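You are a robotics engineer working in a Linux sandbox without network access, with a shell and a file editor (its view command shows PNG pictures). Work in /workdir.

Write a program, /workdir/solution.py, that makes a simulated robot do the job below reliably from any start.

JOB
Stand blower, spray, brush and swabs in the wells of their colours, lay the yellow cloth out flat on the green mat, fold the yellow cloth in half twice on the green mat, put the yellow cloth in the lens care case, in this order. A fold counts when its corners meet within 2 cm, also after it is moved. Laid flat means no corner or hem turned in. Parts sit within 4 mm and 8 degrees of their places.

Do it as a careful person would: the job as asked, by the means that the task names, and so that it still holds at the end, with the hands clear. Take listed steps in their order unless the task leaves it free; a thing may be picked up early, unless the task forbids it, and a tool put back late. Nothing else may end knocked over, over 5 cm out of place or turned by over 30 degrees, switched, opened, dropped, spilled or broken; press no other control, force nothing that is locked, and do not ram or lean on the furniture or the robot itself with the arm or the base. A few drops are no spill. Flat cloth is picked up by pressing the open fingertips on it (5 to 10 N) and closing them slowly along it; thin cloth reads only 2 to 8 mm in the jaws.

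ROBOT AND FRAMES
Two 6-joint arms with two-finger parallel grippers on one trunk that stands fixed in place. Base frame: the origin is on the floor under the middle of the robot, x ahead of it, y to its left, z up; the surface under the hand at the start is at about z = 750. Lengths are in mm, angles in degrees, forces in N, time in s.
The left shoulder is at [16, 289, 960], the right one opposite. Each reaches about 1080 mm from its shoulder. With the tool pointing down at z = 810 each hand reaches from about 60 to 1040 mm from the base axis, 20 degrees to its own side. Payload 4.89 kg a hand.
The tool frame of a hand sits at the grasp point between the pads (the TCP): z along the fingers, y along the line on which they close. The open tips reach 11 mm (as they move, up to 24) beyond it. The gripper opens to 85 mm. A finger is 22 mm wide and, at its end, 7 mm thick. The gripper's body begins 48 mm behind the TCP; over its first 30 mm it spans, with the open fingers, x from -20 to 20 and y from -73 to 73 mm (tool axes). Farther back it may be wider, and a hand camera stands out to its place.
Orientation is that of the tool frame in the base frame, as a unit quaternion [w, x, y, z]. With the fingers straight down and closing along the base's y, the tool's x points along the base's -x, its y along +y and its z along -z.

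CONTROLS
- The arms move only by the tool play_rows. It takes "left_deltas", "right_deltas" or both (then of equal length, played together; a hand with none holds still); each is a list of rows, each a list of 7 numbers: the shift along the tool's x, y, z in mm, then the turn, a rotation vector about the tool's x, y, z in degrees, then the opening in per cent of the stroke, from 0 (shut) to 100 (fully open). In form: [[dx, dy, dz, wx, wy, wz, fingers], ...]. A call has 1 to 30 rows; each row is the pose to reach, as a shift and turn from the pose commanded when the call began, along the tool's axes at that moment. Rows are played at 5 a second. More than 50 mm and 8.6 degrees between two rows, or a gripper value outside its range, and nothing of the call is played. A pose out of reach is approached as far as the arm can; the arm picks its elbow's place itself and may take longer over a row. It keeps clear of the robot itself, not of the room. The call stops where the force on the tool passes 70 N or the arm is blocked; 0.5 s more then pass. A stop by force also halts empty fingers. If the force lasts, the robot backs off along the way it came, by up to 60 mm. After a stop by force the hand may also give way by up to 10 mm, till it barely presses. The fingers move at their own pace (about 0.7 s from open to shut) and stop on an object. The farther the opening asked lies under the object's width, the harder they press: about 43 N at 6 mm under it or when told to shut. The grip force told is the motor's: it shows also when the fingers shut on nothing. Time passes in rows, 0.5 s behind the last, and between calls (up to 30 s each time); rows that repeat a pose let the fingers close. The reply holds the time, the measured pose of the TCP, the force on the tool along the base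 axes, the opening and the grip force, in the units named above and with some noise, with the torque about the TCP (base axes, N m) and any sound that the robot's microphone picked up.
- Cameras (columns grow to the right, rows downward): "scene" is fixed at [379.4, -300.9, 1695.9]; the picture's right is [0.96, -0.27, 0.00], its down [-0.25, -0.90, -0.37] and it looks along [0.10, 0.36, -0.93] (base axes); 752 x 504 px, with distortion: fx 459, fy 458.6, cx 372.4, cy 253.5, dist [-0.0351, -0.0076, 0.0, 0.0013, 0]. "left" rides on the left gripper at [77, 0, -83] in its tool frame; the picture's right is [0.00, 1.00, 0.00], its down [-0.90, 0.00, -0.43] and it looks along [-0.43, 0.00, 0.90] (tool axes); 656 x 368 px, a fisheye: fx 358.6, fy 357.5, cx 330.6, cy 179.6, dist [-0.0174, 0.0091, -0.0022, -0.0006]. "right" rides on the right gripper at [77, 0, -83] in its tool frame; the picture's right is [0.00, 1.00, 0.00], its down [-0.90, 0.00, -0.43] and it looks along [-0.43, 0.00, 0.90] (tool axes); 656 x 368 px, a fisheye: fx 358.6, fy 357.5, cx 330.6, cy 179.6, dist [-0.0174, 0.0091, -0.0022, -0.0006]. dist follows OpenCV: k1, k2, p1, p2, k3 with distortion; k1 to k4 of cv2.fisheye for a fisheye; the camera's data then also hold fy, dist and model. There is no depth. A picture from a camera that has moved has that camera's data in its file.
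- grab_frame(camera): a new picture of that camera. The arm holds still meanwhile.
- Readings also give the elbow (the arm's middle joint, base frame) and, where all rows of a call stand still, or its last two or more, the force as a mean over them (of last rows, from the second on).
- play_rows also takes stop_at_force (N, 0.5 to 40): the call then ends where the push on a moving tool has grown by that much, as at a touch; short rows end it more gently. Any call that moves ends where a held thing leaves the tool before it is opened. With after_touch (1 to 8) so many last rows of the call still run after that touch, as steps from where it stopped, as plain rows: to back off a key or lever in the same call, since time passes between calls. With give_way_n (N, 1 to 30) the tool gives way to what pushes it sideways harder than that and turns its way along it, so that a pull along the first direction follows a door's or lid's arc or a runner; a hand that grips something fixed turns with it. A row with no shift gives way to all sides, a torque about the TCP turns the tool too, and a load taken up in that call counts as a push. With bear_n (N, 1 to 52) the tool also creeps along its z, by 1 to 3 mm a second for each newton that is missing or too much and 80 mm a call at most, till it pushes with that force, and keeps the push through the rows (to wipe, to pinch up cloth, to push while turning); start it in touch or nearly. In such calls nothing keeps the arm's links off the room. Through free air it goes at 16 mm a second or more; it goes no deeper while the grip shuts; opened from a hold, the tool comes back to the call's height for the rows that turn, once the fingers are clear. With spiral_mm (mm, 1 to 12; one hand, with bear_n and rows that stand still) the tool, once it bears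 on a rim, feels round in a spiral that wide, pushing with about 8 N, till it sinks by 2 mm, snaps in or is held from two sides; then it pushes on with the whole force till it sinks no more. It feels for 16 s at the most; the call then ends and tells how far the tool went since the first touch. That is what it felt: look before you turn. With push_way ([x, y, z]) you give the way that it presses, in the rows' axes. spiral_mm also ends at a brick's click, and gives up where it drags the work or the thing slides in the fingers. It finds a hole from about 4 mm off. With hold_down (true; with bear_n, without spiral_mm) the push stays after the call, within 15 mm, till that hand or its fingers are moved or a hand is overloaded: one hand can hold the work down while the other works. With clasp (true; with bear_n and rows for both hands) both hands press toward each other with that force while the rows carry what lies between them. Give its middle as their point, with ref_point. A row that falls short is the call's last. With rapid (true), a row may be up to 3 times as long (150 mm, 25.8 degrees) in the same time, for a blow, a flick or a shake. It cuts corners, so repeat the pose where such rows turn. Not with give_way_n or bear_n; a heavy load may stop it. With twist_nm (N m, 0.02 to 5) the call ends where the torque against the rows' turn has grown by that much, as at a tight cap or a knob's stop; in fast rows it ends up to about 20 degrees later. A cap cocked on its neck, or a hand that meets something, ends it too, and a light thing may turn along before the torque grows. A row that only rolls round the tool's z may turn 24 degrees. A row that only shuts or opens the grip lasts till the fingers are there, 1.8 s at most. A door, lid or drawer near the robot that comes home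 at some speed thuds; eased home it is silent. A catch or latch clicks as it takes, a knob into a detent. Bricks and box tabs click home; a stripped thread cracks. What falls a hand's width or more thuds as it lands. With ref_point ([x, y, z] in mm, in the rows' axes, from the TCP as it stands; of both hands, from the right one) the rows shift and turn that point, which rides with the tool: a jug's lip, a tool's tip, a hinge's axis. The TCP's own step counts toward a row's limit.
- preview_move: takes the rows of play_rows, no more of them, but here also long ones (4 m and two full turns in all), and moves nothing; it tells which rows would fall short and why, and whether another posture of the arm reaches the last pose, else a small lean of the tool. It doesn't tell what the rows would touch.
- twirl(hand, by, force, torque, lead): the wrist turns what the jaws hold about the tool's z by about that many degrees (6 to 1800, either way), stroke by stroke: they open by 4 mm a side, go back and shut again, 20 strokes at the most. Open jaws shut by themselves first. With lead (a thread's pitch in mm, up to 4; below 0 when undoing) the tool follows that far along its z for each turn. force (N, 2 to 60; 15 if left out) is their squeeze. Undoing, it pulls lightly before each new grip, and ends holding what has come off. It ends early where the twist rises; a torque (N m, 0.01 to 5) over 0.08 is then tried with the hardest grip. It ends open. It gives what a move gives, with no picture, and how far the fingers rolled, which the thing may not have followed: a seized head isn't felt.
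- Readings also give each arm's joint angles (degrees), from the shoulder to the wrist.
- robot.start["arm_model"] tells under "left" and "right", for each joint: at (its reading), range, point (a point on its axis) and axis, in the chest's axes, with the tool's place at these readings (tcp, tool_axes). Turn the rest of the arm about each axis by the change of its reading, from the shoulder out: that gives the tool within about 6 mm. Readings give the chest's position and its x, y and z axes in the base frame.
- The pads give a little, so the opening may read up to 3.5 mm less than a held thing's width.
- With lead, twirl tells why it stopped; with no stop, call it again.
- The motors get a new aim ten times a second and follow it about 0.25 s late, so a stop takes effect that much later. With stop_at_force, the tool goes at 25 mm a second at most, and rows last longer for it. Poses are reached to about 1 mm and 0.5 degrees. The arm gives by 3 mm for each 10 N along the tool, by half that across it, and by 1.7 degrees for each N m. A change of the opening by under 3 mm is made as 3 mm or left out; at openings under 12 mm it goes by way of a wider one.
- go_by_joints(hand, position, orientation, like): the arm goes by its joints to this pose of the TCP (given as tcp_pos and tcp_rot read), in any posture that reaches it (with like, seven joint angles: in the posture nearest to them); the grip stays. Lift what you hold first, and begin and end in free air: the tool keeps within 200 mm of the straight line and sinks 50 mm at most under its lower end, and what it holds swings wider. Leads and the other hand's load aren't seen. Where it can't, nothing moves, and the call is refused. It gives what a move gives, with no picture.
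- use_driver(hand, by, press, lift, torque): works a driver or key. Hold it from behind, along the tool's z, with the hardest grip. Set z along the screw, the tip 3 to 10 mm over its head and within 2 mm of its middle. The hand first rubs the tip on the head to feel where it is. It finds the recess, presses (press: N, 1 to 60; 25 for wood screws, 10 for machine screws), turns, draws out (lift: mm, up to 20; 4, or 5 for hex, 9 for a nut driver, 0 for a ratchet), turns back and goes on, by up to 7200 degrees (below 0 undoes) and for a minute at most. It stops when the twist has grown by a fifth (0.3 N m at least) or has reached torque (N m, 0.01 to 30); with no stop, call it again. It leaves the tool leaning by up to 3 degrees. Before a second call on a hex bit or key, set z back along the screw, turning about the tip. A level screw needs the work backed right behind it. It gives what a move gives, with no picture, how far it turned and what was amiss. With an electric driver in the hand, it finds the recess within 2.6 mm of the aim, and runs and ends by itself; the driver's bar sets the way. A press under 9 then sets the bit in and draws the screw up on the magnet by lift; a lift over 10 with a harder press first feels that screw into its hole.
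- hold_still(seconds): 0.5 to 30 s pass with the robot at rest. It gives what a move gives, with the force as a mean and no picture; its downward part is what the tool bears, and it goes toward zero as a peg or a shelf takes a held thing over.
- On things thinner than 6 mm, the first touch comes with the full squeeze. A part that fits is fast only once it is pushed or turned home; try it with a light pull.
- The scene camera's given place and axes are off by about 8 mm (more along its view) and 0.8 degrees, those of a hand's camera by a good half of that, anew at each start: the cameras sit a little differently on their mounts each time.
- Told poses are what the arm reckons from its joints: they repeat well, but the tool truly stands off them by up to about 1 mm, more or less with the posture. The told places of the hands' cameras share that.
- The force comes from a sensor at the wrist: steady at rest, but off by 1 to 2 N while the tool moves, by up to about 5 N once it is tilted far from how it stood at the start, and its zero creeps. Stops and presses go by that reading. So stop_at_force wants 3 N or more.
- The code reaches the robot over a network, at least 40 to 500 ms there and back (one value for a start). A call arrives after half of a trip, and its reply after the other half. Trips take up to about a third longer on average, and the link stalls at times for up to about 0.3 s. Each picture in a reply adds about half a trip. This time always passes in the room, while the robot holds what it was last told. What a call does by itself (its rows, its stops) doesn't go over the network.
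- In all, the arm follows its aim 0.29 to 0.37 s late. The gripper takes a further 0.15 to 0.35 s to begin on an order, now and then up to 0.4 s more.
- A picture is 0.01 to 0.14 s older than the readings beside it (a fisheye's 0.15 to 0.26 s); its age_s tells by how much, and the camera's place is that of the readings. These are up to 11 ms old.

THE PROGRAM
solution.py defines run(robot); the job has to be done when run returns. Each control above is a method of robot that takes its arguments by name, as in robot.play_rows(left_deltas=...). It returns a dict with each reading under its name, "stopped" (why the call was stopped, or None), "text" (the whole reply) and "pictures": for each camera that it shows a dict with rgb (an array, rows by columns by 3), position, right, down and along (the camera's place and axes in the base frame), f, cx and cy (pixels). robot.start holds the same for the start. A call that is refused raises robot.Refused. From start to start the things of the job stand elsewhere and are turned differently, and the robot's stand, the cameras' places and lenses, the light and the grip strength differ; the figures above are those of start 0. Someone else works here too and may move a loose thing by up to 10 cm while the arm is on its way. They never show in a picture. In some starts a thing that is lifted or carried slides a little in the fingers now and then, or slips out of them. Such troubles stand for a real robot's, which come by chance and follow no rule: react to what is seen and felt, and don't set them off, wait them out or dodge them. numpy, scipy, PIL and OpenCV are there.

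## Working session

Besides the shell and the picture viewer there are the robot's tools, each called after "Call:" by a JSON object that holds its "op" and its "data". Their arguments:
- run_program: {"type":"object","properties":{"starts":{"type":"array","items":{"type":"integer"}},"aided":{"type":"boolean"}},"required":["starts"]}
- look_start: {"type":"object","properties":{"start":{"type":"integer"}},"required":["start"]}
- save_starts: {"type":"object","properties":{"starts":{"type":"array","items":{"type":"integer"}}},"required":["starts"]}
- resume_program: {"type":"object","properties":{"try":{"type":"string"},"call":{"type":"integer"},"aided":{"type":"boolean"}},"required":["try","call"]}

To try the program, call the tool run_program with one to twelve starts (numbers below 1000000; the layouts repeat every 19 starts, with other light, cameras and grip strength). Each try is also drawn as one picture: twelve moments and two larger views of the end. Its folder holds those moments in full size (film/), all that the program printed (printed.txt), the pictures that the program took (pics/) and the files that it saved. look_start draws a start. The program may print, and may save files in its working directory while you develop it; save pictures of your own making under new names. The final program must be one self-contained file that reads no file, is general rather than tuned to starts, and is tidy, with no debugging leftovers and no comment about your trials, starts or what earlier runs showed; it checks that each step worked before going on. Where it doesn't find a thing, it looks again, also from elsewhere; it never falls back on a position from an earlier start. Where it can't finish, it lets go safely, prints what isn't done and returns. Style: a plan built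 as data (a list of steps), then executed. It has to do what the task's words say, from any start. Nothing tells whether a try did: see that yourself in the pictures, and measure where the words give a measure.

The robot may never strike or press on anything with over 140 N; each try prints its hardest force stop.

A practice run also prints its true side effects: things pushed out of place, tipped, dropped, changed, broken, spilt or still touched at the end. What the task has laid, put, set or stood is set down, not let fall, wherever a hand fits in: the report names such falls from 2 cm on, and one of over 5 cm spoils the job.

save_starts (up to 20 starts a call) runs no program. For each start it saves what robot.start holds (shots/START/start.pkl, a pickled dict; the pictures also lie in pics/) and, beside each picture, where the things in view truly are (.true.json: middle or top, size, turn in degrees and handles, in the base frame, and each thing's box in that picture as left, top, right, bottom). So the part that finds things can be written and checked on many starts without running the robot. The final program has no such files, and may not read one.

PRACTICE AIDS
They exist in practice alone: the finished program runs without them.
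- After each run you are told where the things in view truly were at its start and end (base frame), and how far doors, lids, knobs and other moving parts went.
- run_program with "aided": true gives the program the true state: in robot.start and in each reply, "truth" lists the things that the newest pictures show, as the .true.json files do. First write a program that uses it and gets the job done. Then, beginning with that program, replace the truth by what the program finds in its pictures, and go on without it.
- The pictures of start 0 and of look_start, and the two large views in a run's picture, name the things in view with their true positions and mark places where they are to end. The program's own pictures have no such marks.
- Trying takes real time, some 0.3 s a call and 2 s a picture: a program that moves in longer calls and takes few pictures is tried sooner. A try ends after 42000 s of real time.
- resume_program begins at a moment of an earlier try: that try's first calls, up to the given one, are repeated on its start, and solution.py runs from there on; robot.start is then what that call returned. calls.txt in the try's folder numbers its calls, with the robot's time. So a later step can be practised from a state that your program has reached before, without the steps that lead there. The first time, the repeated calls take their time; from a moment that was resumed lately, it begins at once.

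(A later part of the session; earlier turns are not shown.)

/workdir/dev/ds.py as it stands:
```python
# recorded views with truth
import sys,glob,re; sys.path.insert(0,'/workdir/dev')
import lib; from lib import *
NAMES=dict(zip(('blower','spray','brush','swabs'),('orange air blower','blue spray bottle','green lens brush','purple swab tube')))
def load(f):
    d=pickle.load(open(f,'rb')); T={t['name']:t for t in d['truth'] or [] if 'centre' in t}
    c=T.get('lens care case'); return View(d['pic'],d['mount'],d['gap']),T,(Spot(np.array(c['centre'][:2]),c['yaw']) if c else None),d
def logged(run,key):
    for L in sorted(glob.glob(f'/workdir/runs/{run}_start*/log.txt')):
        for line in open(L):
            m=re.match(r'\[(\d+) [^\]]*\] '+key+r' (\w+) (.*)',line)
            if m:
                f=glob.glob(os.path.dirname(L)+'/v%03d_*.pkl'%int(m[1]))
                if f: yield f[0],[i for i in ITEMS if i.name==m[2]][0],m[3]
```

```bash
cd /workdir
cat > dev/sm.py <<'E'
import sys,re,glob
for d in sorted(glob.glob(f'/workdir/runs/{sys.argv[1]}_start*')):
    if len(sys.argv)>2 and d.split('start')[-1] not in sys.argv[2:]: continue
    out=[]; cur=''
    for l in open(d+'/log.txt'):
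        m=re.match(r'\[(\d+) ([\d.]+)\|(\d+)\] (\w+)(.*)',l)
        if not m: continue
        c,t,r,k,rest=m.groups()
        if k=='TRUE' and rest.startswith(' seen'):
            o=re.search(r'open ([\d.]+) top ([\d.]+) sides (.*)',rest); cur=f'c{c} {r}s o{o[1]} t{float(o[2])-752:.0f} '+','.join(str(int(float(x))) for x in o[3].strip('[]').split(','))
        elif k=='outline':
            a=re.search(r'area ([\d.]+)',rest)[1]; angs=re.findall(r'\], (\d+), ',rest); sz=re.findall(r'\[([^\[\]]*)\]',rest)[1].split()
            out.append('\n  '+cur+f' a{a} {float(sz[0]):.0f}x{float(sz[1]):.0f} <'+' '.join(angs)+'>')
        elif k=='TAUT': out.append(' S'+rest.split()[0][:3]+'/'+rest.split()[-1][:4])
        elif k=='DRAW' and 'left' in rest: out.append(' D')
        elif k=='PINCH': out.append(' p')
        elif k=='TAKEN': out.append(' TAKEN'+rest)
        elif k=='SCOOP': out.append(' SCOOP'+rest.split()[0])
        elif k=='GAPS' and rest.split()[0] in ('fold2','tray','laid'): out.append(' G'+rest.split()[0]+str(max(map(int,re.search(r'\[([^\]]*)\]',rest)[1].split(',')))) if '[' in rest and 'None' not in rest else ' G?')
        elif k in('MISHAP','SETBACK','TROUBLE','LATE'): out.append(' '+k+rest[:40])
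        elif k=='DONE' and ('check the items before' in rest or 'put the' in rest): out.append(f' DONE@{r}({t})')
    print('==',d.split('/')[-1],''.join(out))
E
python3 dev/sm.py 044
```

```text
== 044_start228  DONE@707(218.4)
  c96 726s o0.39 t48 86,137,212,119 a0.37 156x229 <83 94 146 67 131 144> p
  c107 1004s o0.49 t40 133,85,220,173 a0.48 208x213 <83 89 148 106> p S214/0.0
  c121 1308s o0.96 t15 243,240,238,233 a0.97 252x246 <95 75 87 90> D
  c128 1395s o1.0 t9 247,243,242,246 a1.02 249x249 <90 92 87 90> p
  c145 1735s o0.53 t9 246,7,246,2 a0.52 127x250 <93 87 100 91> p TAKEN True [2.8, 3.7]
  c173 2262s o0.27 t18 13,5,9,3 a0.27 133x127 <92 92 97 96> Gfold214 SCOOP3.7 Glaid9
  c205 2849s o0.26 t19 8,4,4,2 a0.28 136x131 <90 87 88 91> Gtray8 DONE@2849(473.2) DONE@2958(497.7)
  c221 2977s o0.27 t20 8,5,4,3 a0.29 136x132 <90 87 87 93> Gtray8
== 044_start229  DONE@829(245.9)
  c99 847s o0.4 t43 85,115,210,152 a0.39 189x194 <83 100 66 127> p
  c110 1081s o0.45 t43 105,110,210,167 a0.44 199x206 <127 97 82 131 98 109 102 103> p S211/0.0
  c126 1367s o0.94 t16 245,230,241,233 a0.94 240x247 <96 76 89 90> D
  c133 1449s o1.0 t8 245,244,243,244 a1.01 249x247 <89 92 94 89> p
  c150 1784s o0.52 t9 246,9,246,3 a0.51 127x249 <92 86 92 91> p TAKEN False [2.7, 2.7]
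  c170 2075s o0.45 t31 210,5,211,2 a0.44 125x217 <93 90 92 91>
  c177 2209s o0.51 t16 242,15,246,12 a0.51 127x248 <92 93 93 97>
  c183 2249s o0.51 t16 242,15,246,12 a0.51 127x248 <93 93 92 97>
  c189 2291s o0.51 t16 242,15,246,12 a0.51 127x249 <93 93 91 97>
  c195 2334s o0.51 t16 242,15,246,12 a0.51 128x248 <93 93 92 96> SETBACK fold the cloth in half again Spoiled()  DONE@2365(489.8)
  c203 2378s o0.51 t16 242,15,246,12 a0.51 128x248 <93 94 91 97> p S223/180.
  c216 2698s o0.95 t16 247,230,246,228 a0.94 236x247 <85 92 89 90> D
  c223 2789s o1.0 t9 248,247,248,243 a1.01 250x249 <89 87 89 88> p
  c240 3149s o0.52 t9 249,3,249,3 a0.52 127x250 <91 87 90 90> p TAKEN True [2.4, 3.2]
  c268 3710s o0.27 t18 14,8,8,3 a0.27 132x129 <94 93 91 107> Gfold215 SCOOP4.1 Glaid13
  c300 4198s o0.27 t21 12,5,7,2 a0.28 138x132 <101 89 88 95> Gtray12 DONE@4198(699.5) DONE@4325(722.9)
  c316 4347s o0.27 t21 12,5,8,2 a0.29 139x132 <100 87 87 95> Gtray12 SETBACK check the cloth Spoiled() Traceback (mo DONE@4492(767.5)
  c338 4509s o0.28 t20 12,4,8,2 a0.28 137x130 <99 91 89 95> p
  c351 4848s o0.27 t46 174,18,187,3 a0.25 98x215 <84 94 81 137 123 96 137> p S128/0.0
  c364 5132s o0.72 t24 131,235,216,188 a0.71 241x204 <100 90 93 97> p S204/0.0
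  c377 5415s o0.95 t16 228,242,230,241 a0.96 240x248 <98 92 85 100> D
  c384 5503s o0.99 t11 244,245,242,245 a1.0 246x251 <90 99 83 91> p
  c401 6010s o0.52 t16 5,246,8,244 a0.51 126x253 <90 89 110 91> p TAKEN False [2.7, 2.4] LATE
== 044_start231  p MISHAP stopped in row 12 (left hand): the held DONE@1614(473.5)
  c200 1632s o0.4 t45 90,68,214,190 a0.39 216x166 <142 94 72 124 144 138 83> p
  c211 1829s o0.45 t41 63,149,222,174 a0.44 220x204 <87 93 99 106 126> p
  c221 2029s o0.5 t37 72,145,232,194 a0.48 204x232 <85 68 137 105 126> p S207/0.0
  c237 2438s o0.83 t38 147,236,245,230 a0.85 246x246 <86 125 92 89> p S218/180.
  c250 2719s o0.95 t16 229,229,244,233 a0.95 239x250 <88 112 89 86> p S219/180.
  c263 2993s o0.96 t16 234,232,245,233 a0.96 240x250 <86 97 86 80> D
  c270 3066s o1.0 t11 244,246,246,242 a1.01 250x250 <97 88 88 87> p
  c287 3423s o0.52 t14 246,2,246,8 a0.51 126x251 <95 91 92 90> p TAKEN True [2.9, 4.0]
  c315 3934s o0.27 t18 7,2,16,10 a0.27 132x128 <95 96 90 94> Gfold217 SCOOP3.6 Glaid11
  c349 4500s o0.27 t18 7,1,11,5 a0.28 136x132 <96 91 88 101> Gtray11 DONE@4500(832.9) DONE@4618(856.6)
  c367 4652s o0.29 t24 16,3,22,6 a0.3 141x138 <102 100 86 95> Gtray22 SETBACK check the cloth Spoiled() Traceback (mo DONE@4796(907.7)
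  c388 4805s o0.29 t23 17,4,22,5 a0.3 141x139 <102 101 84 97> p
  c400 5159s o0.33 t37 50,146,91,32 a0.32 134x203 <116 105 122 135 129 84 137> p S186/180.
  c413 5483s o0.49 t27 52,235,103,162 a0.49 155x240 <114 86 105 105 79> p S223/180.
  c426 5964s o0.58 t30 111,227,74,196 a0.57 168x243 <84 96 145 106 133 102> p S218/180. LATE
== 044_start233  DONE@798(244.7)
  c110 819s o0.38 t46 97,128,168,142 a0.36 192x192 <138 84 119 66 141> p
  c121 1085s o0.53 t32 172,71,151,143 a0.51 208x202 <101 94 104 122 121 114> p S166/180.
  c134 1361s o0.9 t26 203,235,244,183 a0.89 235x246 <87 86 101 139 135> p S216/0.0
  c147 1606s o0.96 t15 241,230,245,229 a0.96 237x248 <93 86 92 87> D
  c154 1684s o1.0 t7 245,246,245,244 a1.0 247x247 <94 93 92 81> p
  c171 1994s o0.53 t9 245,5,247,2 a0.51 126x249 <94 91 89 92> p TAKEN True [2.8, 3.2]
  c199 2616s o0.28 t18 12,11,7,10 a0.27 133x129 <95 102 100 100> Gfold214 SCOOP4.0 Glaid13
  c231 3113s o0.27 t21 10,10,8,6 a0.28 133x131 <93 96 94 91> Gtray13 DONE@3113(514.9) DONE@3201(535.0)
  c247 3217s o0.27 t21 10,10,9,6 a0.28 133x132 <93 97 94 92> Gtray14
== 044_start234  DONE@1059(321.1)
  c136 1078s o0.39 t48 81,126,210,110 a0.38 153x225 <80 99 71 135> p
  c147 1337s o0.43 t46 137,84,219,162 a0.42 186x220 <82 140 98 107 99 149 135> p S214/0.0
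  c160 1621s o0.96 t16 243,230,242,235 a0.96 240x248 <87 93 90 90> D
  c167 1687s o1.0 t6 247,245,243,246 a1.01 247x249 <82 92 91 93> p
  c184 1977s o0.53 t11 247,5,246,1 a0.51 126x250 <91 87 92 91> p TAKEN False [2.4, 2.8]
  c204 2267s o0.44 t31 214,5,210,7 a0.43 125x218 <96 90 92 90>
  c212 2394s o0.51 t11 241,5,243,2 a0.49 124x250 <91 91 92 93> p TAKEN True [2.8, 4.3]
  c240 2959s o0.26 t26 11,5,9,5 a0.27 131x130 <90 94 90 101> Gfold214 SCOOP4.1 Glaid9
  c272 3402s o0.27 t19 9,5,5,4 a0.28 132x134 <92 91 96 92> Gtray9 DONE@3402(612.4) DONE@3493(633.9)
  c288 3519s o0.27 t19 9,5,5,4 a0.29 132x135 <91 92 88 97> Gtray9
== 044_start237  DONE@990(297.0)
  c134 1010s o0.43 t49 95,127,211,135 a0.41 169x234 <135 84 99 63 121> p
  c145 1259s o0.52 t38 92,160,148,172 a0.51 229x193 <149 92 95 74> p S160/0.0
  c158 1510s o0.79 t21 162,231,153,245 a0.8 253x199 <92 96 89 91> p S203/0.0
  c171 1741s o0.95 t17 233,240,232,241 a0.97 240x251 <97 91 82 96> D
  c178 1801s o1.0 t11 242,243,242,245 a1.01 250x249 <91 103 91 92> D
  c185 1843s o1.0 t11 242,244,243,246 a1.02 248x251 <91 101 90 88> p
  c202 2162s o0.53 t11 4,244,2,246 a0.52 127x252 <90 89 91 92> p TAKEN False [3.0, 2.3]
  c222 2515s o0.46 t30 4,215,2,216 a0.45 126x222 <93 91 90 93>
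  c229 2657s o0.44 t25 50,246,17,207 a0.43 129x252 <99 93 145 86 97> SETBACK fold the cloth in half again Spoiled()  DONE@2685(527.5)
  c237 2701s o0.44 t25 50,246,17,207 a0.43 129x252 <98 91 144 86 97> p S236/180.
  c253 3051s o0.92 t19 203,242,241,233 a0.92 246x243 <120 94 90 83> p S217/0.0
  c266 3289s o0.96 t16 240,230,236,239 a0.97 245x248 <96 85 79 94> D
  c273 3352s o1.0 t14 245,246,238,243 a1.02 250x248 <91 89 98 92> p
  c290 3739s o0.53 t11 243,4,248,3 a0.52 127x250 <88 86 90 90> p TAKEN True [1.9, 3.4]
  c318 4244s o0.27 t25 13,12,14,4 a0.27 130x136 <91 111 116 120 125> Gfold214 SETBACK fold the cloth in half again Spoiled()  DONE@4271(721.1)
  c326 4284s o0.27 t25 13,12,14,4 a0.27 131x137 <91 109 116 121 126> p
  c339 4573s o0.36 t39 193,81,28,223 a0.36 101x275 <133 83 135 125 123 102> p S235/0.0
  c355 5004s o0.61 t22 178,219,62,234 a0.61 208x259 <101 87 85 90 93> p S195/180.
  c368 5260s o0.94 t16 230,231,233,240 a0.94 243x245 <87 88 94 102> D
  c375 5334s o0.99 t9 245,240,242,245 a0.99 247x249 <86 84 90 95> p
  c392 5754s o0.52 t12 7,242,1,249 a0.51 127x251 <92 90 90 90> p TAKEN True [1.9, 3.4] LATE
== 044_start238  MISHAP stopped in row 4 (right hand): the held DONE@956(304.0)
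  c139 975s o0.38 t52 91,144,210,114 a0.38 154x225 <81 96 73 124> p
  c150 1175s o0.44 t39 126,130,173,189 a0.43 202x212 <81 144 83 87 94> p S181/0.0
  c163 1481s o0.98 t15 238,226,242,243 a0.99 252x245 <105 94 102 94> D
  c170 1550s o1.0 t5 244,245,245,242 a1.02 251x252 <90 97 100 93> p
  c187 1843s o0.52 t10 245,3,247,3 a0.52 127x250 <89 87 92 96> p TAKEN False [2.0, 2.8]
  c207 2115s o0.47 t23 212,9,217,3 a0.45 126x224 <90 86 93 94>
  c214 2242s o0.52 t16 241,29,232,11 a0.52 130x251 <111 145 84 89 92>
  c220 2278s o0.52 t16 241,29,232,11 a0.52 130x251 <107 147 85 89 92>
  c226 2312s o0.52 t16 241,29,232,11 a0.52 130x251 <110 144 85 88 92>
  c232 2347s o0.52 t16 241,29,232,11 a0.52 130x251 <111 144 84 89 91> SETBACK fold the cloth in half again Spoiled()  DONE@2376(532.6)
  c240 2392s o0.52 t16 241,29,232,11 a0.52 130x251 <111 145 86 90 92> p
  c250 2632s o0.51 t19 238,25,233,10 a0.5 126x249 <109 88 89 90> p
  c260 2794s o0.51 t18 237,28,233,13 a0.5 126x250 <111 86 89 90> p S209/0.0
  c276 3014s o0.95 t21 237,245,248,194 a0.97 250x249 <97 87 114 87> D
  c286 3086s o0.98 t15 243,244,239,241 a1.0 253x245 <93 87 80 88> p
  c303 3430s o0.52 t11 246,10,247,2 a0.51 130x251 <87 90 89 93> p TAKEN True [2.0, 4.0]
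  c331 4005s o0.28 t27 24,13,18,10 a0.29 137x142 <87 107 137 131 123> Gfold225 SETBACK fold the cloth in half again Spoiled()  DONE@4029(739.6)
  c339 4041s o0.28 t27 24,13,18,10 a0.29 136x142 <88 107 139 132 119> p
  c352 4302s o0.29 t40 213,18,216,11 a0.3 121x239 <97 110 134 101 66> p S273/180.
  c365 4614s o0.39 t28 128,206,215,132 a0.38 98x330 <127 87 111 54 121> p S216/0.0
  c381 4916s o0.96 t17 240,231,235,234 a0.96 241x248 <105 86 90 87> D
  c388 4995s o0.98 t16 239,243,235,236 a0.99 247x248 <97 96 102 77> p
  c405 5307s o0.52 t16 242,17,245,22 a0.51 127x258 <131 94 90 99 136> p TAKEN True [2.8, 3.2]
  c433 5962s o0.27 t34 41,24,7,31 a0.27 139x128 <106 110 127 109> Gfold241 SETBACK fold the cloth in half again Spoiled()  DONE@5988(966.8)
  c441 6000s o0.27 t34 41,24,7,31 a0.27 139x127 <103 111 128 109> p LATE
== 044_start239  MISHAP stopped in row 5 (left hand): the held  MISHAP stopped in row 23 (right hand): the hel DONE@2013(670.9)
  c273 2032s o0.38 t55 88,150,197,97 a0.37 146x234 <88 136 71 130> p
  c284 2275s o0.48 t36 119,138,139,165 a0.48 224x187 <128 98 98 78> p S161/0.0
  c300 2594s o0.95 t15 242,231,177,205 a0.96 254x246 <93 90 125 143 89> D
  c307 2690s o0.98 t18 245,246,184,213 a0.98 253x251 <89 92 114 89> D
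  c314 2782s o1.0 t20 245,247,189,219 a0.99 254x249 <88 92 114 90> p S221/0.0
  c330 3089s o0.96 t17 234,244,232,242 a0.97 241x251 <90 87 85 91> D
  c337 3171s o0.99 t10 244,244,246,245 a1.02 249x251 <90 100 87 90> p
  c354 3520s o0.52 t14 6,244,20,235 a0.52 129x252 <92 87 87 92> p TAKEN True [2.3, 3.7]
  c382 4075s o0.27 t19 10,12,18,14 a0.27 133x128 <92 97 98 94> Gfold218 SCOOP4.8 Glaid24
  c414 4619s o0.27 t19 8,15,24,22 a0.29 136x133 <86 87 92 88> Gtray24 DONE@4619(1003.1) DONE@4727(1029.8)
  c430 4747s o0.28 t21 8,15,24,22 a0.29 136x134 <87 87 93 87> Gtray24
== 044_start240  DONE@535(164.0)
  c80 551s o0.34 t43 94,110,168,138 a0.3 152x195 <50 94 49 135 113 126 64 138> p
  c91 795s o0.37 t38 106,71,160,181 a0.35 165x204 <134 45 91 101 120> p S170/0.0
  c107 1218s o0.78 t34 181,240,168,179 a0.79 216x244 <87 96 124 92> p S221/180.
  c120 1424s o0.93 t20 228,246,230,216 a0.93 234x249 <94 94 99 83> p S201/0.0
  c136 1717s o0.95 t16 238,243,238,228 a0.96 248x247 <98 66 88 88> D
  c143 1782s o1.0 t9 245,246,243,246 a1.02 250x252 <93 78 86 88> p
  c160 2071s o0.52 t20 243,5,247,15 a0.51 127x249 <89 88 104 87> p TAKEN True [2.5, 3.5]
  c188 2594s o0.26 t18 13,6,11,2 a0.27 133x126 <92 91 95 101> Gfold214 SCOOP3.5 Glaid12
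  c220 3025s o0.27 t19 11,6,8,3 a0.28 133x133 <90 90 95 95> Gtray12 DONE@3025(456.5) DONE@3025(456.5)
  c224 3041s o0.27 t19 11,6,8,3 a0.28 133x133 <90 91 94 96> Gtray12
== 044_start241  p DONE@1089(303.5)
  c135 1110s o0.33 t48 99,133,166,157 a0.31 177x163 <87 92 77 144> p
  c146 1357s o0.5 t41 108,127,215,188 a0.49 214x207 <93 86 128 94 127 113> p S211/0.0
  c159 1592s o0.98 t17 243,230,234,241 a0.98 248x247 <97 91 144 101 93> D
  c166 1648s o0.99 t17 245,243,237,242 a1.01 251x247 <95 89 99 91> p
  c183 1934s o0.53 t7 245,5,247,3 a0.51 127x250 <87 86 92 93> p TAKEN False [2.0, 2.8]
  c203 2189s o0.45 t27 204,10,208,5 a0.43 127x219 <84 87 93 91>
  c210 2288s o0.58 t9 241,30,239,32 a0.56 140x251 <89 86 87 94> SETBACK fold the cloth in half again Spoiled()  DONE@2316(489.2)
  c218 2330s o0.58 t9 241,30,239,32 a0.56 140x251 <88 87 86 93>
  c228 2500s o0.53 t15 236,16,241,27 a0.53 135x251 <91 83 89 97> p S218/180.
  c241 2765s o0.94 t28 222,240,243,213 a0.93 249x243 <109 92 87 82> D
  c248 2844s o0.95 t21 229,245,242,226 a0.95 249x242 <100 94 93 81> D
  c255 2908s o0.96 t19 231,246,244,234 a0.97 249x245 <99 89 89 83> p S216/0.0
  c268 3126s o0.96 t16 227,242,228,242 a0.97 240x249 <92 91 88 106> D
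  c275 3191s o1.0 t11 240,243,244,246 a1.01 248x248 <91 101 89 93> p
  c292 3572s o0.52 t19 11,241,12,241 a0.51 127x252 <101 87 90 93> p TAKEN True [2.8, 3.1]
  c320 4126s o0.27 t22 15,14,12,23 a0.27 132x128 <92 102 96 92> Gfold223 SCOOP4.5 Glaid25
  c352 4594s o0.27 t28 9,15,11,25 a0.28 135x130 <90 88 93 92> Gtray25 DONE@4594(774.2) DONE@4738(797.4)
  c368 4755s o0.27 t29 9,15,10,25 a0.28 135x130 <91 88 93 92> Gtray25
== 044_start244  DONE@918(272.5)
  c120 936s o0.38 t48 92,155,184,105 a0.37 147x235 <88 110 65 115> p
  c131 1155s o0.5 t38 62,171,149,152 a0.48 221x189 <77 92 94 82 104> p S161/0.0
  c144 1474s o0.98 t14 236,233,240,243 a0.98 250x244 <99 95 100 92> D
  c151 1540s o0.98 t20 229,246,241,246 a0.98 250x244 <91 92 101 83> p S206/180.
  c164 1729s o0.96 t16 234,229,230,219 a0.95 242x248 <109 98 139 129 82> p S204/0.0
  c180 1947s o0.96 t15 240,236,234,241 a0.96 247x247 <91 82 87 97> D
  c187 2005s o0.99 t12 239,237,244,241 a0.98 246x246 <88 88 88 92> D
  c194 2061s o1.0 t12 242,237,247,247 a1.0 247x248 <88 91 88 89> p
  c211 2401s o0.52 t13 12,240,4,247 a0.51 125x251 <95 89 90 86> p TAKEN True [5.3, 3.4]
  c239 2931s o0.26 t25 40,5,7,39 a0.26 132x122 <91 99 107 90> Gfold242 SCOOP2.3
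  c263 3156s o0.25 t26 37,5,10,31 a0.24 128x123 <87 100 96 92> SCOOP3.0
  c285 3385s o0.25 t27 55,6,12,48 a0.24 129x121 <88 100 91 90> SCOOP1.9
  c307 3637s o0.22 t34 47,6,13,42 a0.22 126x122 <89 113 126 79 90> SETBACK put the cloth in the case Spoiled() Tra DONE@3664(628.3)
  c315 3678s o0.22 t34 47,6,13,42 a0.22 126x121 <90 103 79 88> p
  c328 3981s o0.34 t38 54,174,15,124 a0.34 128x206 <99 121 146 100 128> p
  c338 4146s o0.34 t34 49,175,15,141 a0.33 124x208 <110 118 121 95> p S228/0.0
  c351 4492s o0.34 t29 65,226,29,143 a0.34 114x237 <100 113 74 117 97> p S228/0.0
  c367 4885s o0.34 t38 29,221,33,188 a0.35 110x251 <133 132 90 104 135 101> p
  c380 5092s o0.37 t42 174,118,132,160 a0.36 135x274 <90 64 142 124 70> p
  c390 5316s o0.36 t33 180,110,123,159 a0.35 123x283 <112 69 136 105 92> p S234/0.0
  c406 5713s o0.62 t23 181,144,232,193 a0.62 234x243 <84 123 137 115 95 125 124>
  c419 5938s o0.64 t24 185,140,236,197 a0.64 235x242 <97 131 143 109 93 103>
  c432 6194s o0.65 t26 194,139,226,211 a0.64 245x234 <99 129 127 110 86 115 116> p LATE
== 044_start245  DONE@701(226.2)
  c97 722s o0.43 t45 88,152,213,131 a0.42 165x239 <89 89 149 63 133> p
  c108 1035s o0.44 t43 58,160,157,178 a0.43 177x236 <145 84 90 140 135 76> p S171/0.0
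  c121 1304s o0.82 t28 194,229,168,199 a0.82 241x216 <98 91 117 122 66> p S165/0.0
  c134 1616s o0.82 t28 195,229,187,193 a0.83 241x216 <98 91 120> p S170/180.
  c147 1862s o0.81 t31 217,234,204,210 a0.82 235x230 <91 96 93 54> p S202/0.0
  c163 2126s o0.96 t15 231,231,230,243 a0.97 251x248 <99 117 140 93 91> D
  c170 2207s o1.0 t10 242,237,245,245 a1.01 249x249 <91 109 94 89> D
  c177 2281s o1.0 t10 244,236,245,247 a1.02 250x249 <89 109 92 87> p
  c194 2715s o0.53 t10 7,243,3,247 a0.52 128x251 <94 94 90 88> p TAKEN True [3.6, 3.6]
  c222 3326s o0.27 t17 14,16,5,17 a0.27 136x128 <100 109 91 94> Gfold221 SETBACK fold the cloth in half again Spoiled()  DONE@3357(570.9)
  c230 3373s o0.27 t17 14,16,5,17 a0.27 135x129 <100 108 90 98> p
  c243 3647s o0.38 t35 68,52,216,207 a0.38 157x230 <105 149 129 149 79 85> p S231/0.0
  c259 4013s o0.7 t25 69,235,166,225 a0.7 203x242 <107 84 77 93> p S214/180.
  c272 4288s o0.95 t15 234,229,240,235 a0.96 244x246 <78 98 98 82> D
  c279 4370s o1.0 t15 241,234,245,244 a1.01 250x250 <107 86 94 89> D
  c286 4452s o1.0 t15 241,234,245,246 a1.01 250x250 <111 89 95 89> p S216/0.0
  c302 4717s o0.96 t17 222,238,240,242 a0.98 247x249 <109 96 83 92>
  c312 4867s o0.95 t14 226,235,234,243 a0.96 239x249 <104 101 88 90> D
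  c319 4942s o0.99 t10 240,243,246,245 a1.01 249x250 <94 98 87 90> p
  c336 5276s o0.52 t16 14,240,9,247 a0.52 128x251 <92 117 102 90> p TAKEN True [2.7, 3.1]
  c364 5993s o0.26 t31 12,14,13,4 a0.27 134x127 <92 110 90 120> Gfold214 SCOOP4.4 LATE
```

```bash
cd /workdir; grep -h differs runs/044_start*/log.txt | awk '{print $NF}' | sort -n | tr '\n' ' '; echo; grep -E "differs|ENDS|HEM|TAKEN|PINCH|TAUT2|TRUE (dragged|pressed|hem pinched|taut)|GAPS fold" runs/044_start229/log.txt | cut -c1-190 | sed -n 1,45p
```

```text
0 0 0 0 0 0 0 0 0 0 0 0 0 0 0 0 0 0 0 0 0 0 0 0 0 0 0 0 0 0 0 0 0 0 0 0 0 0 0 0 0 0 0 0 0 0 0 0 0 0 0 0 0 0 0 0 0 0 0 0 0 0 0 0 0 0 0 0 0 0 0 0 0 0 0 0 0 0 0 0 0 0 0 0 0 0 0 0 0 0 0 0 0 0 0 0 0 0 0 0 1016 1020 1092 1116 1180 1220 
[103 264.1|955] PINCH [2.7] [2.7]
[114 290.7|1184] PINCH [2.4, 2.4] [2.4, 2.4]
[135 336.1|1460] differs 0
[136 336.1|1462] differs 0
[140 350.6|1578] PINCH [2.4, 3.2] [2.4, 2.7]
[150 374.1|1784] GAPS fold1 [246, 248, 3, 9, 244, 246] [126.56 249.22] 34.95 0.98
[150 374.1|1784] ENDS [590.21  39.53] [488.83 -30.88] 3.5
[152 381.1|1799] differs 0
[153 381.1|1801] differs 0
[158 389.5|1853] HEM [0.21 0.27 0.34 0.41 0.48 0.42 0.49]
[158 389.5|1853] TRUE dragged [[423, 70, 757], [558, -125, 760], [563, -129, 753], [422, 72, 755]] open 0.52 top 764.0 sides [237.0, 9.0, 246.0, 3.0]
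[161 394.3|1893] TRUE pressed [[423, 70, 755], [558, -125, 760], [563, -129, 753], [422, 72, 754]] open 0.52 top 765.0 sides [237.0, 9.0, 246.0, 2.0]
[163 403.9|2001] PINCH [2.7, 2.7] [2.7, 2.7]
[164 403.9|2006] TRUE hem pinched [[433, 60, 754], [550, -112, 759], [553, -115, 754], [432, 58, 753]] open 0.45 top 789.0 sides [208.0, 7.0, 211.0, 2.0]
[164 403.9|2006] TAKEN False [2.7, 2.7]
[177 435.9|2209] ENDS [585.17  35.36] [482.53 -34.23] 5.5
[179 442.9|2226] differs 0
[180 442.9|2228] differs 1092
[183 449.8|2249] ENDS [585.38  35.43] [482.86 -34.25] 1.5
[185 457.5|2268] differs 0
[186 457.5|2271] differs 1020
[189 464.4|2291] ENDS [585.3   35.57] [482.84 -34.31] 3.5
[191 471.5|2308] differs 0
[192 471.5|2310] differs 1016
[207 508.0|2499] PINCH [2.4, 2.4] [2.4, 2.4]
[225 548.2|2802] differs 0
[226 548.2|2804] differs 0
[230 562.9|2921] PINCH [2.7, 2.7] [2.7, 2.7]
[240 586.5|3149] GAPS fold1 [249, 250, 3, 3, 247, 249] [127.3  250.01] 34.69 0.98
[240 586.5|3149] ENDS [592.99  39.65] [490.3  -31.54] 3.5
[242 594.2|3167] differs 0
[243 594.2|3169] differs 0
[248 602.5|3237] HEM [-0.23 -0.    0.19  0.41  0.35  0.29 -0.06]
[248 602.5|3237] TRUE dragged [[427, 75, 762], [562, -125, 755], [564, -131, 753], [426, 72, 762]] open 0.52 top 766.0 sides [241.0, 7.0, 246.0, 3.0]
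[251 607.3|3292] TRUE pressed [[427, 75, 761], [561, -125, 755], [563, -131, 753], [426, 72, 762]] open 0.52 top 765.0 sides [241.0, 7.0, 245.0, 3.0]
[253 612.8|3358] PINCH [2.7, 3.5] [2.4, 3.2]
[254 612.8|3363] TRUE hem pinched [[435, 62, 754], [552, -113, 755], [551, -118, 753], [432, 58, 753]] open 0.45 top 785.0 sides [211.0, 5.0, 212.0, 5.0]
[254 612.8|3363] TAKEN True [2.4, 3.2]
[257 618.5|3428] TAUT2 90.2 92.85 [2.4, 3.2]
[258 618.5|3433] TRUE taut [[448, 34, 755], [537, -90, 755], [537, -93, 753], [445, 32, 753]] open 0.34 top 836.0 sides [153.0, 4.0, 155.0, 4.0]
[268 641.5|3710] GAPS fold2 [14, 7, 3, 8, 15, 8] [131.95 129.  ] 0.96
[273 653.3|3738] differs 0
[343 788.4|4642] PINCH [5.7] [5.7]
[355 824.5|4950] PINCH [2.4, 2.4] [2.4, 2.4]
[368 866.0|5256] PINCH [2.4, 2.4] [2.4, 2.4]
```

```bash
cd /workdir; cat /tmp/crop4.py; cat /tmp/zc.py; ls runs/044_start229/ | tr '\n' ' '
```

```text
import sys,pickle,cv2,numpy as np
cols=int(sys.argv[1]); x0,x1,y0,y1=map(int,sys.argv[2].split(',')); z=float(sys.argv[3]); ims=[]
for f in sys.argv[4:]:
    im=pickle.load(open(f,'rb'))['pic']['rgb'][:,:,::-1][y0:y1,x0:x1]
    im=cv2.resize(im,None,fx=z,fy=z,interpolation=cv2.INTER_CUBIC)
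    cv2.putText(im,f.split('start')[-1][:-4],(4,16),0,.5,(255,255,255),2); ims.append(im)
while len(ims)%cols: ims.append(ims[0]*0)
cv2.imwrite('/tmp/m.jpg',np.vstack([np.hstack(ims[i:i+cols]) for i in range(0,len(ims),cols)]),[1,88])
import sys; sys.path.insert(0,'/workdir/dev')
from ds import *
# zc.py HALFPX ZOOM COLS file:x,y ...
H,Z,C=map(int,sys.argv[1:4]); tiles=[]
for a in sys.argv[4:]:
    f,k=a.split(':'); f=glob.glob('/workdir/runs/'+f+'*.pkl')[0]; v,T,c,d=load(f); t=[x for x in d['truth'] if x['name']=='yellow cloth'][0]; oc=np.array(t['own_corners'],float)
    k=norm(oc[:,:2]-np.array(eval(k))).argmin()
    uv=v.project(oc); m=uv[int(k)].round().astype(int); im=cv2.copyMakeBorder(v.rgb,H+1000,H+1000,H+1000,H+1000,cv2.BORDER_CONSTANT)[m[1]+1000:m[1]+1000+2*H,m[0]+1000:m[0]+1000+2*H]
    im=cv2.resize(im,None,fx=Z,fy=Z,interpolation=cv2.INTER_CUBIC)
    for j,p in enumerate(uv):
        q=((p-m+H+.5)*Z).astype(int); cv2.circle(im,tuple(q.tolist()),2,(255,0,0),-1); cv2.putText(im,f'{j}:{oc[j,2]-752:.0f}',(int(q[0])+4,int(q[1])-4),0,.45,(0,255,255),1)
    cv2.putText(im,f[18:-4],(3,12),0,.45,(255,255,255),1); tiles.append(im)
while len(tiles)%C: tiles.append(tiles[0]*0)
cv2.imwrite('/tmp/m.jpg',np.vstack([np.hstack(tiles[i:i+C]) for i in range(0,len(tiles),C)])[...,::-1])
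calls.txt film film.png log.txt pics printed.txt solution.py state_0.pkl state_1.pkl state_10.pkl state_11.pkl state_12.pkl state_2.pkl state_3.pkl state_4.pkl state_5.pkl state_6.pkl state_7.pkl state_8.pkl state_9.pkl v014_right.pkl v016_right.pkl v021_right.pkl v027_right.pkl v029_right.pkl v031_right.pkl v036_right.pkl v043_right.pkl v045_right.pkl v047_right.pkl v052_right.pkl v059_right.pkl v061_right.pkl v063_right.pkl v068_right.pkl v074_right.pkl v077_left.pkl v079_left.pkl v080_scene.pkl v082_left.pkl v092_left.pkl v094_left.pkl v096_left.pkl v099_right.pkl v109_left.pkl v110_right.pkl v122_left.pkl v123_right.pkl v125_left.pkl v126_right.pkl v132_left.pkl v133_right.pkl v135_left.pkl v136_right.pkl v144_right.pkl v149_left.pkl v150_right.pkl v152_left.pkl v153_right.pkl v156_right.pkl v158_right.pkl v161_right.pkl v164_right.pkl v169_left.pkl v170_right.pkl v176_left.pkl v177_right.pkl v179_left.pkl v180_right.pkl v182_left.pkl v183_right.pkl v185_left.pkl v186_right.pkl v188_left.pkl v189_right.pkl v191_left.pkl v192_right.pkl v194_left.pkl v195_right.pkl v198_left.pkl v200_left.pkl v202_left.pkl v203_right.pkl v215_left.pkl v216_right.pkl v222_left.pkl v223_right.pkl v225_left.pkl v226_right.pkl v234_right.pkl v239_left.pkl v240_right.pkl v242_left.pkl v243_right.pkl v246_right.pkl v248_right.pkl v251_right.pkl v254_right.pkl v258_right.pkl v262_right.pkl v267_left.pkl v268_right.pkl v271_left.pkl v273_left.pkl v276_left.pkl v278_left.pkl v280_left.pkl v282_left.pkl v284_left.pkl v286_left.pkl v288_left.pkl v290_left.pkl v291_scene.pkl v295_left.pkl v300_left.pkl v302_left.pkl v312_left.pkl v314_left.pkl v316_left.pkl v318_left.pkl v320_left.pkl v321_scene.pkl v323_left.pkl v333_left.pkl v335_left.pkl v337_left.pkl v338_right.pkl v350_left.pkl v351_right.pkl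 v363_left.pkl v364_right.pkl v376_left.pkl v377_right.pkl v383_left.pkl v384_right.pkl v386_left.pkl v387_right.pkl v395_right.pkl v400_left.pkl v401_right.pkl v403_left.pkl v404_right.pkl v407_right.pkl v409_right.pkl v412_right.pkl v415_right.pkl 
```

```bash
cd /workdir/runs; python3 /tmp/crop4.py 3 0,656,0,368 0.9 044_start229/v170_right.pkl 044_start229/v177_right.pkl 044_start229/v180_right.pkl 044_start238/v207_right.pkl 044_start238/v214_right.pkl 044_start238/v217_right.pkl 044_start237/v222_right.pkl 044_start237/v229_right.pkl 044_start241/v210_right.pkl
```

```text
(no output)
```

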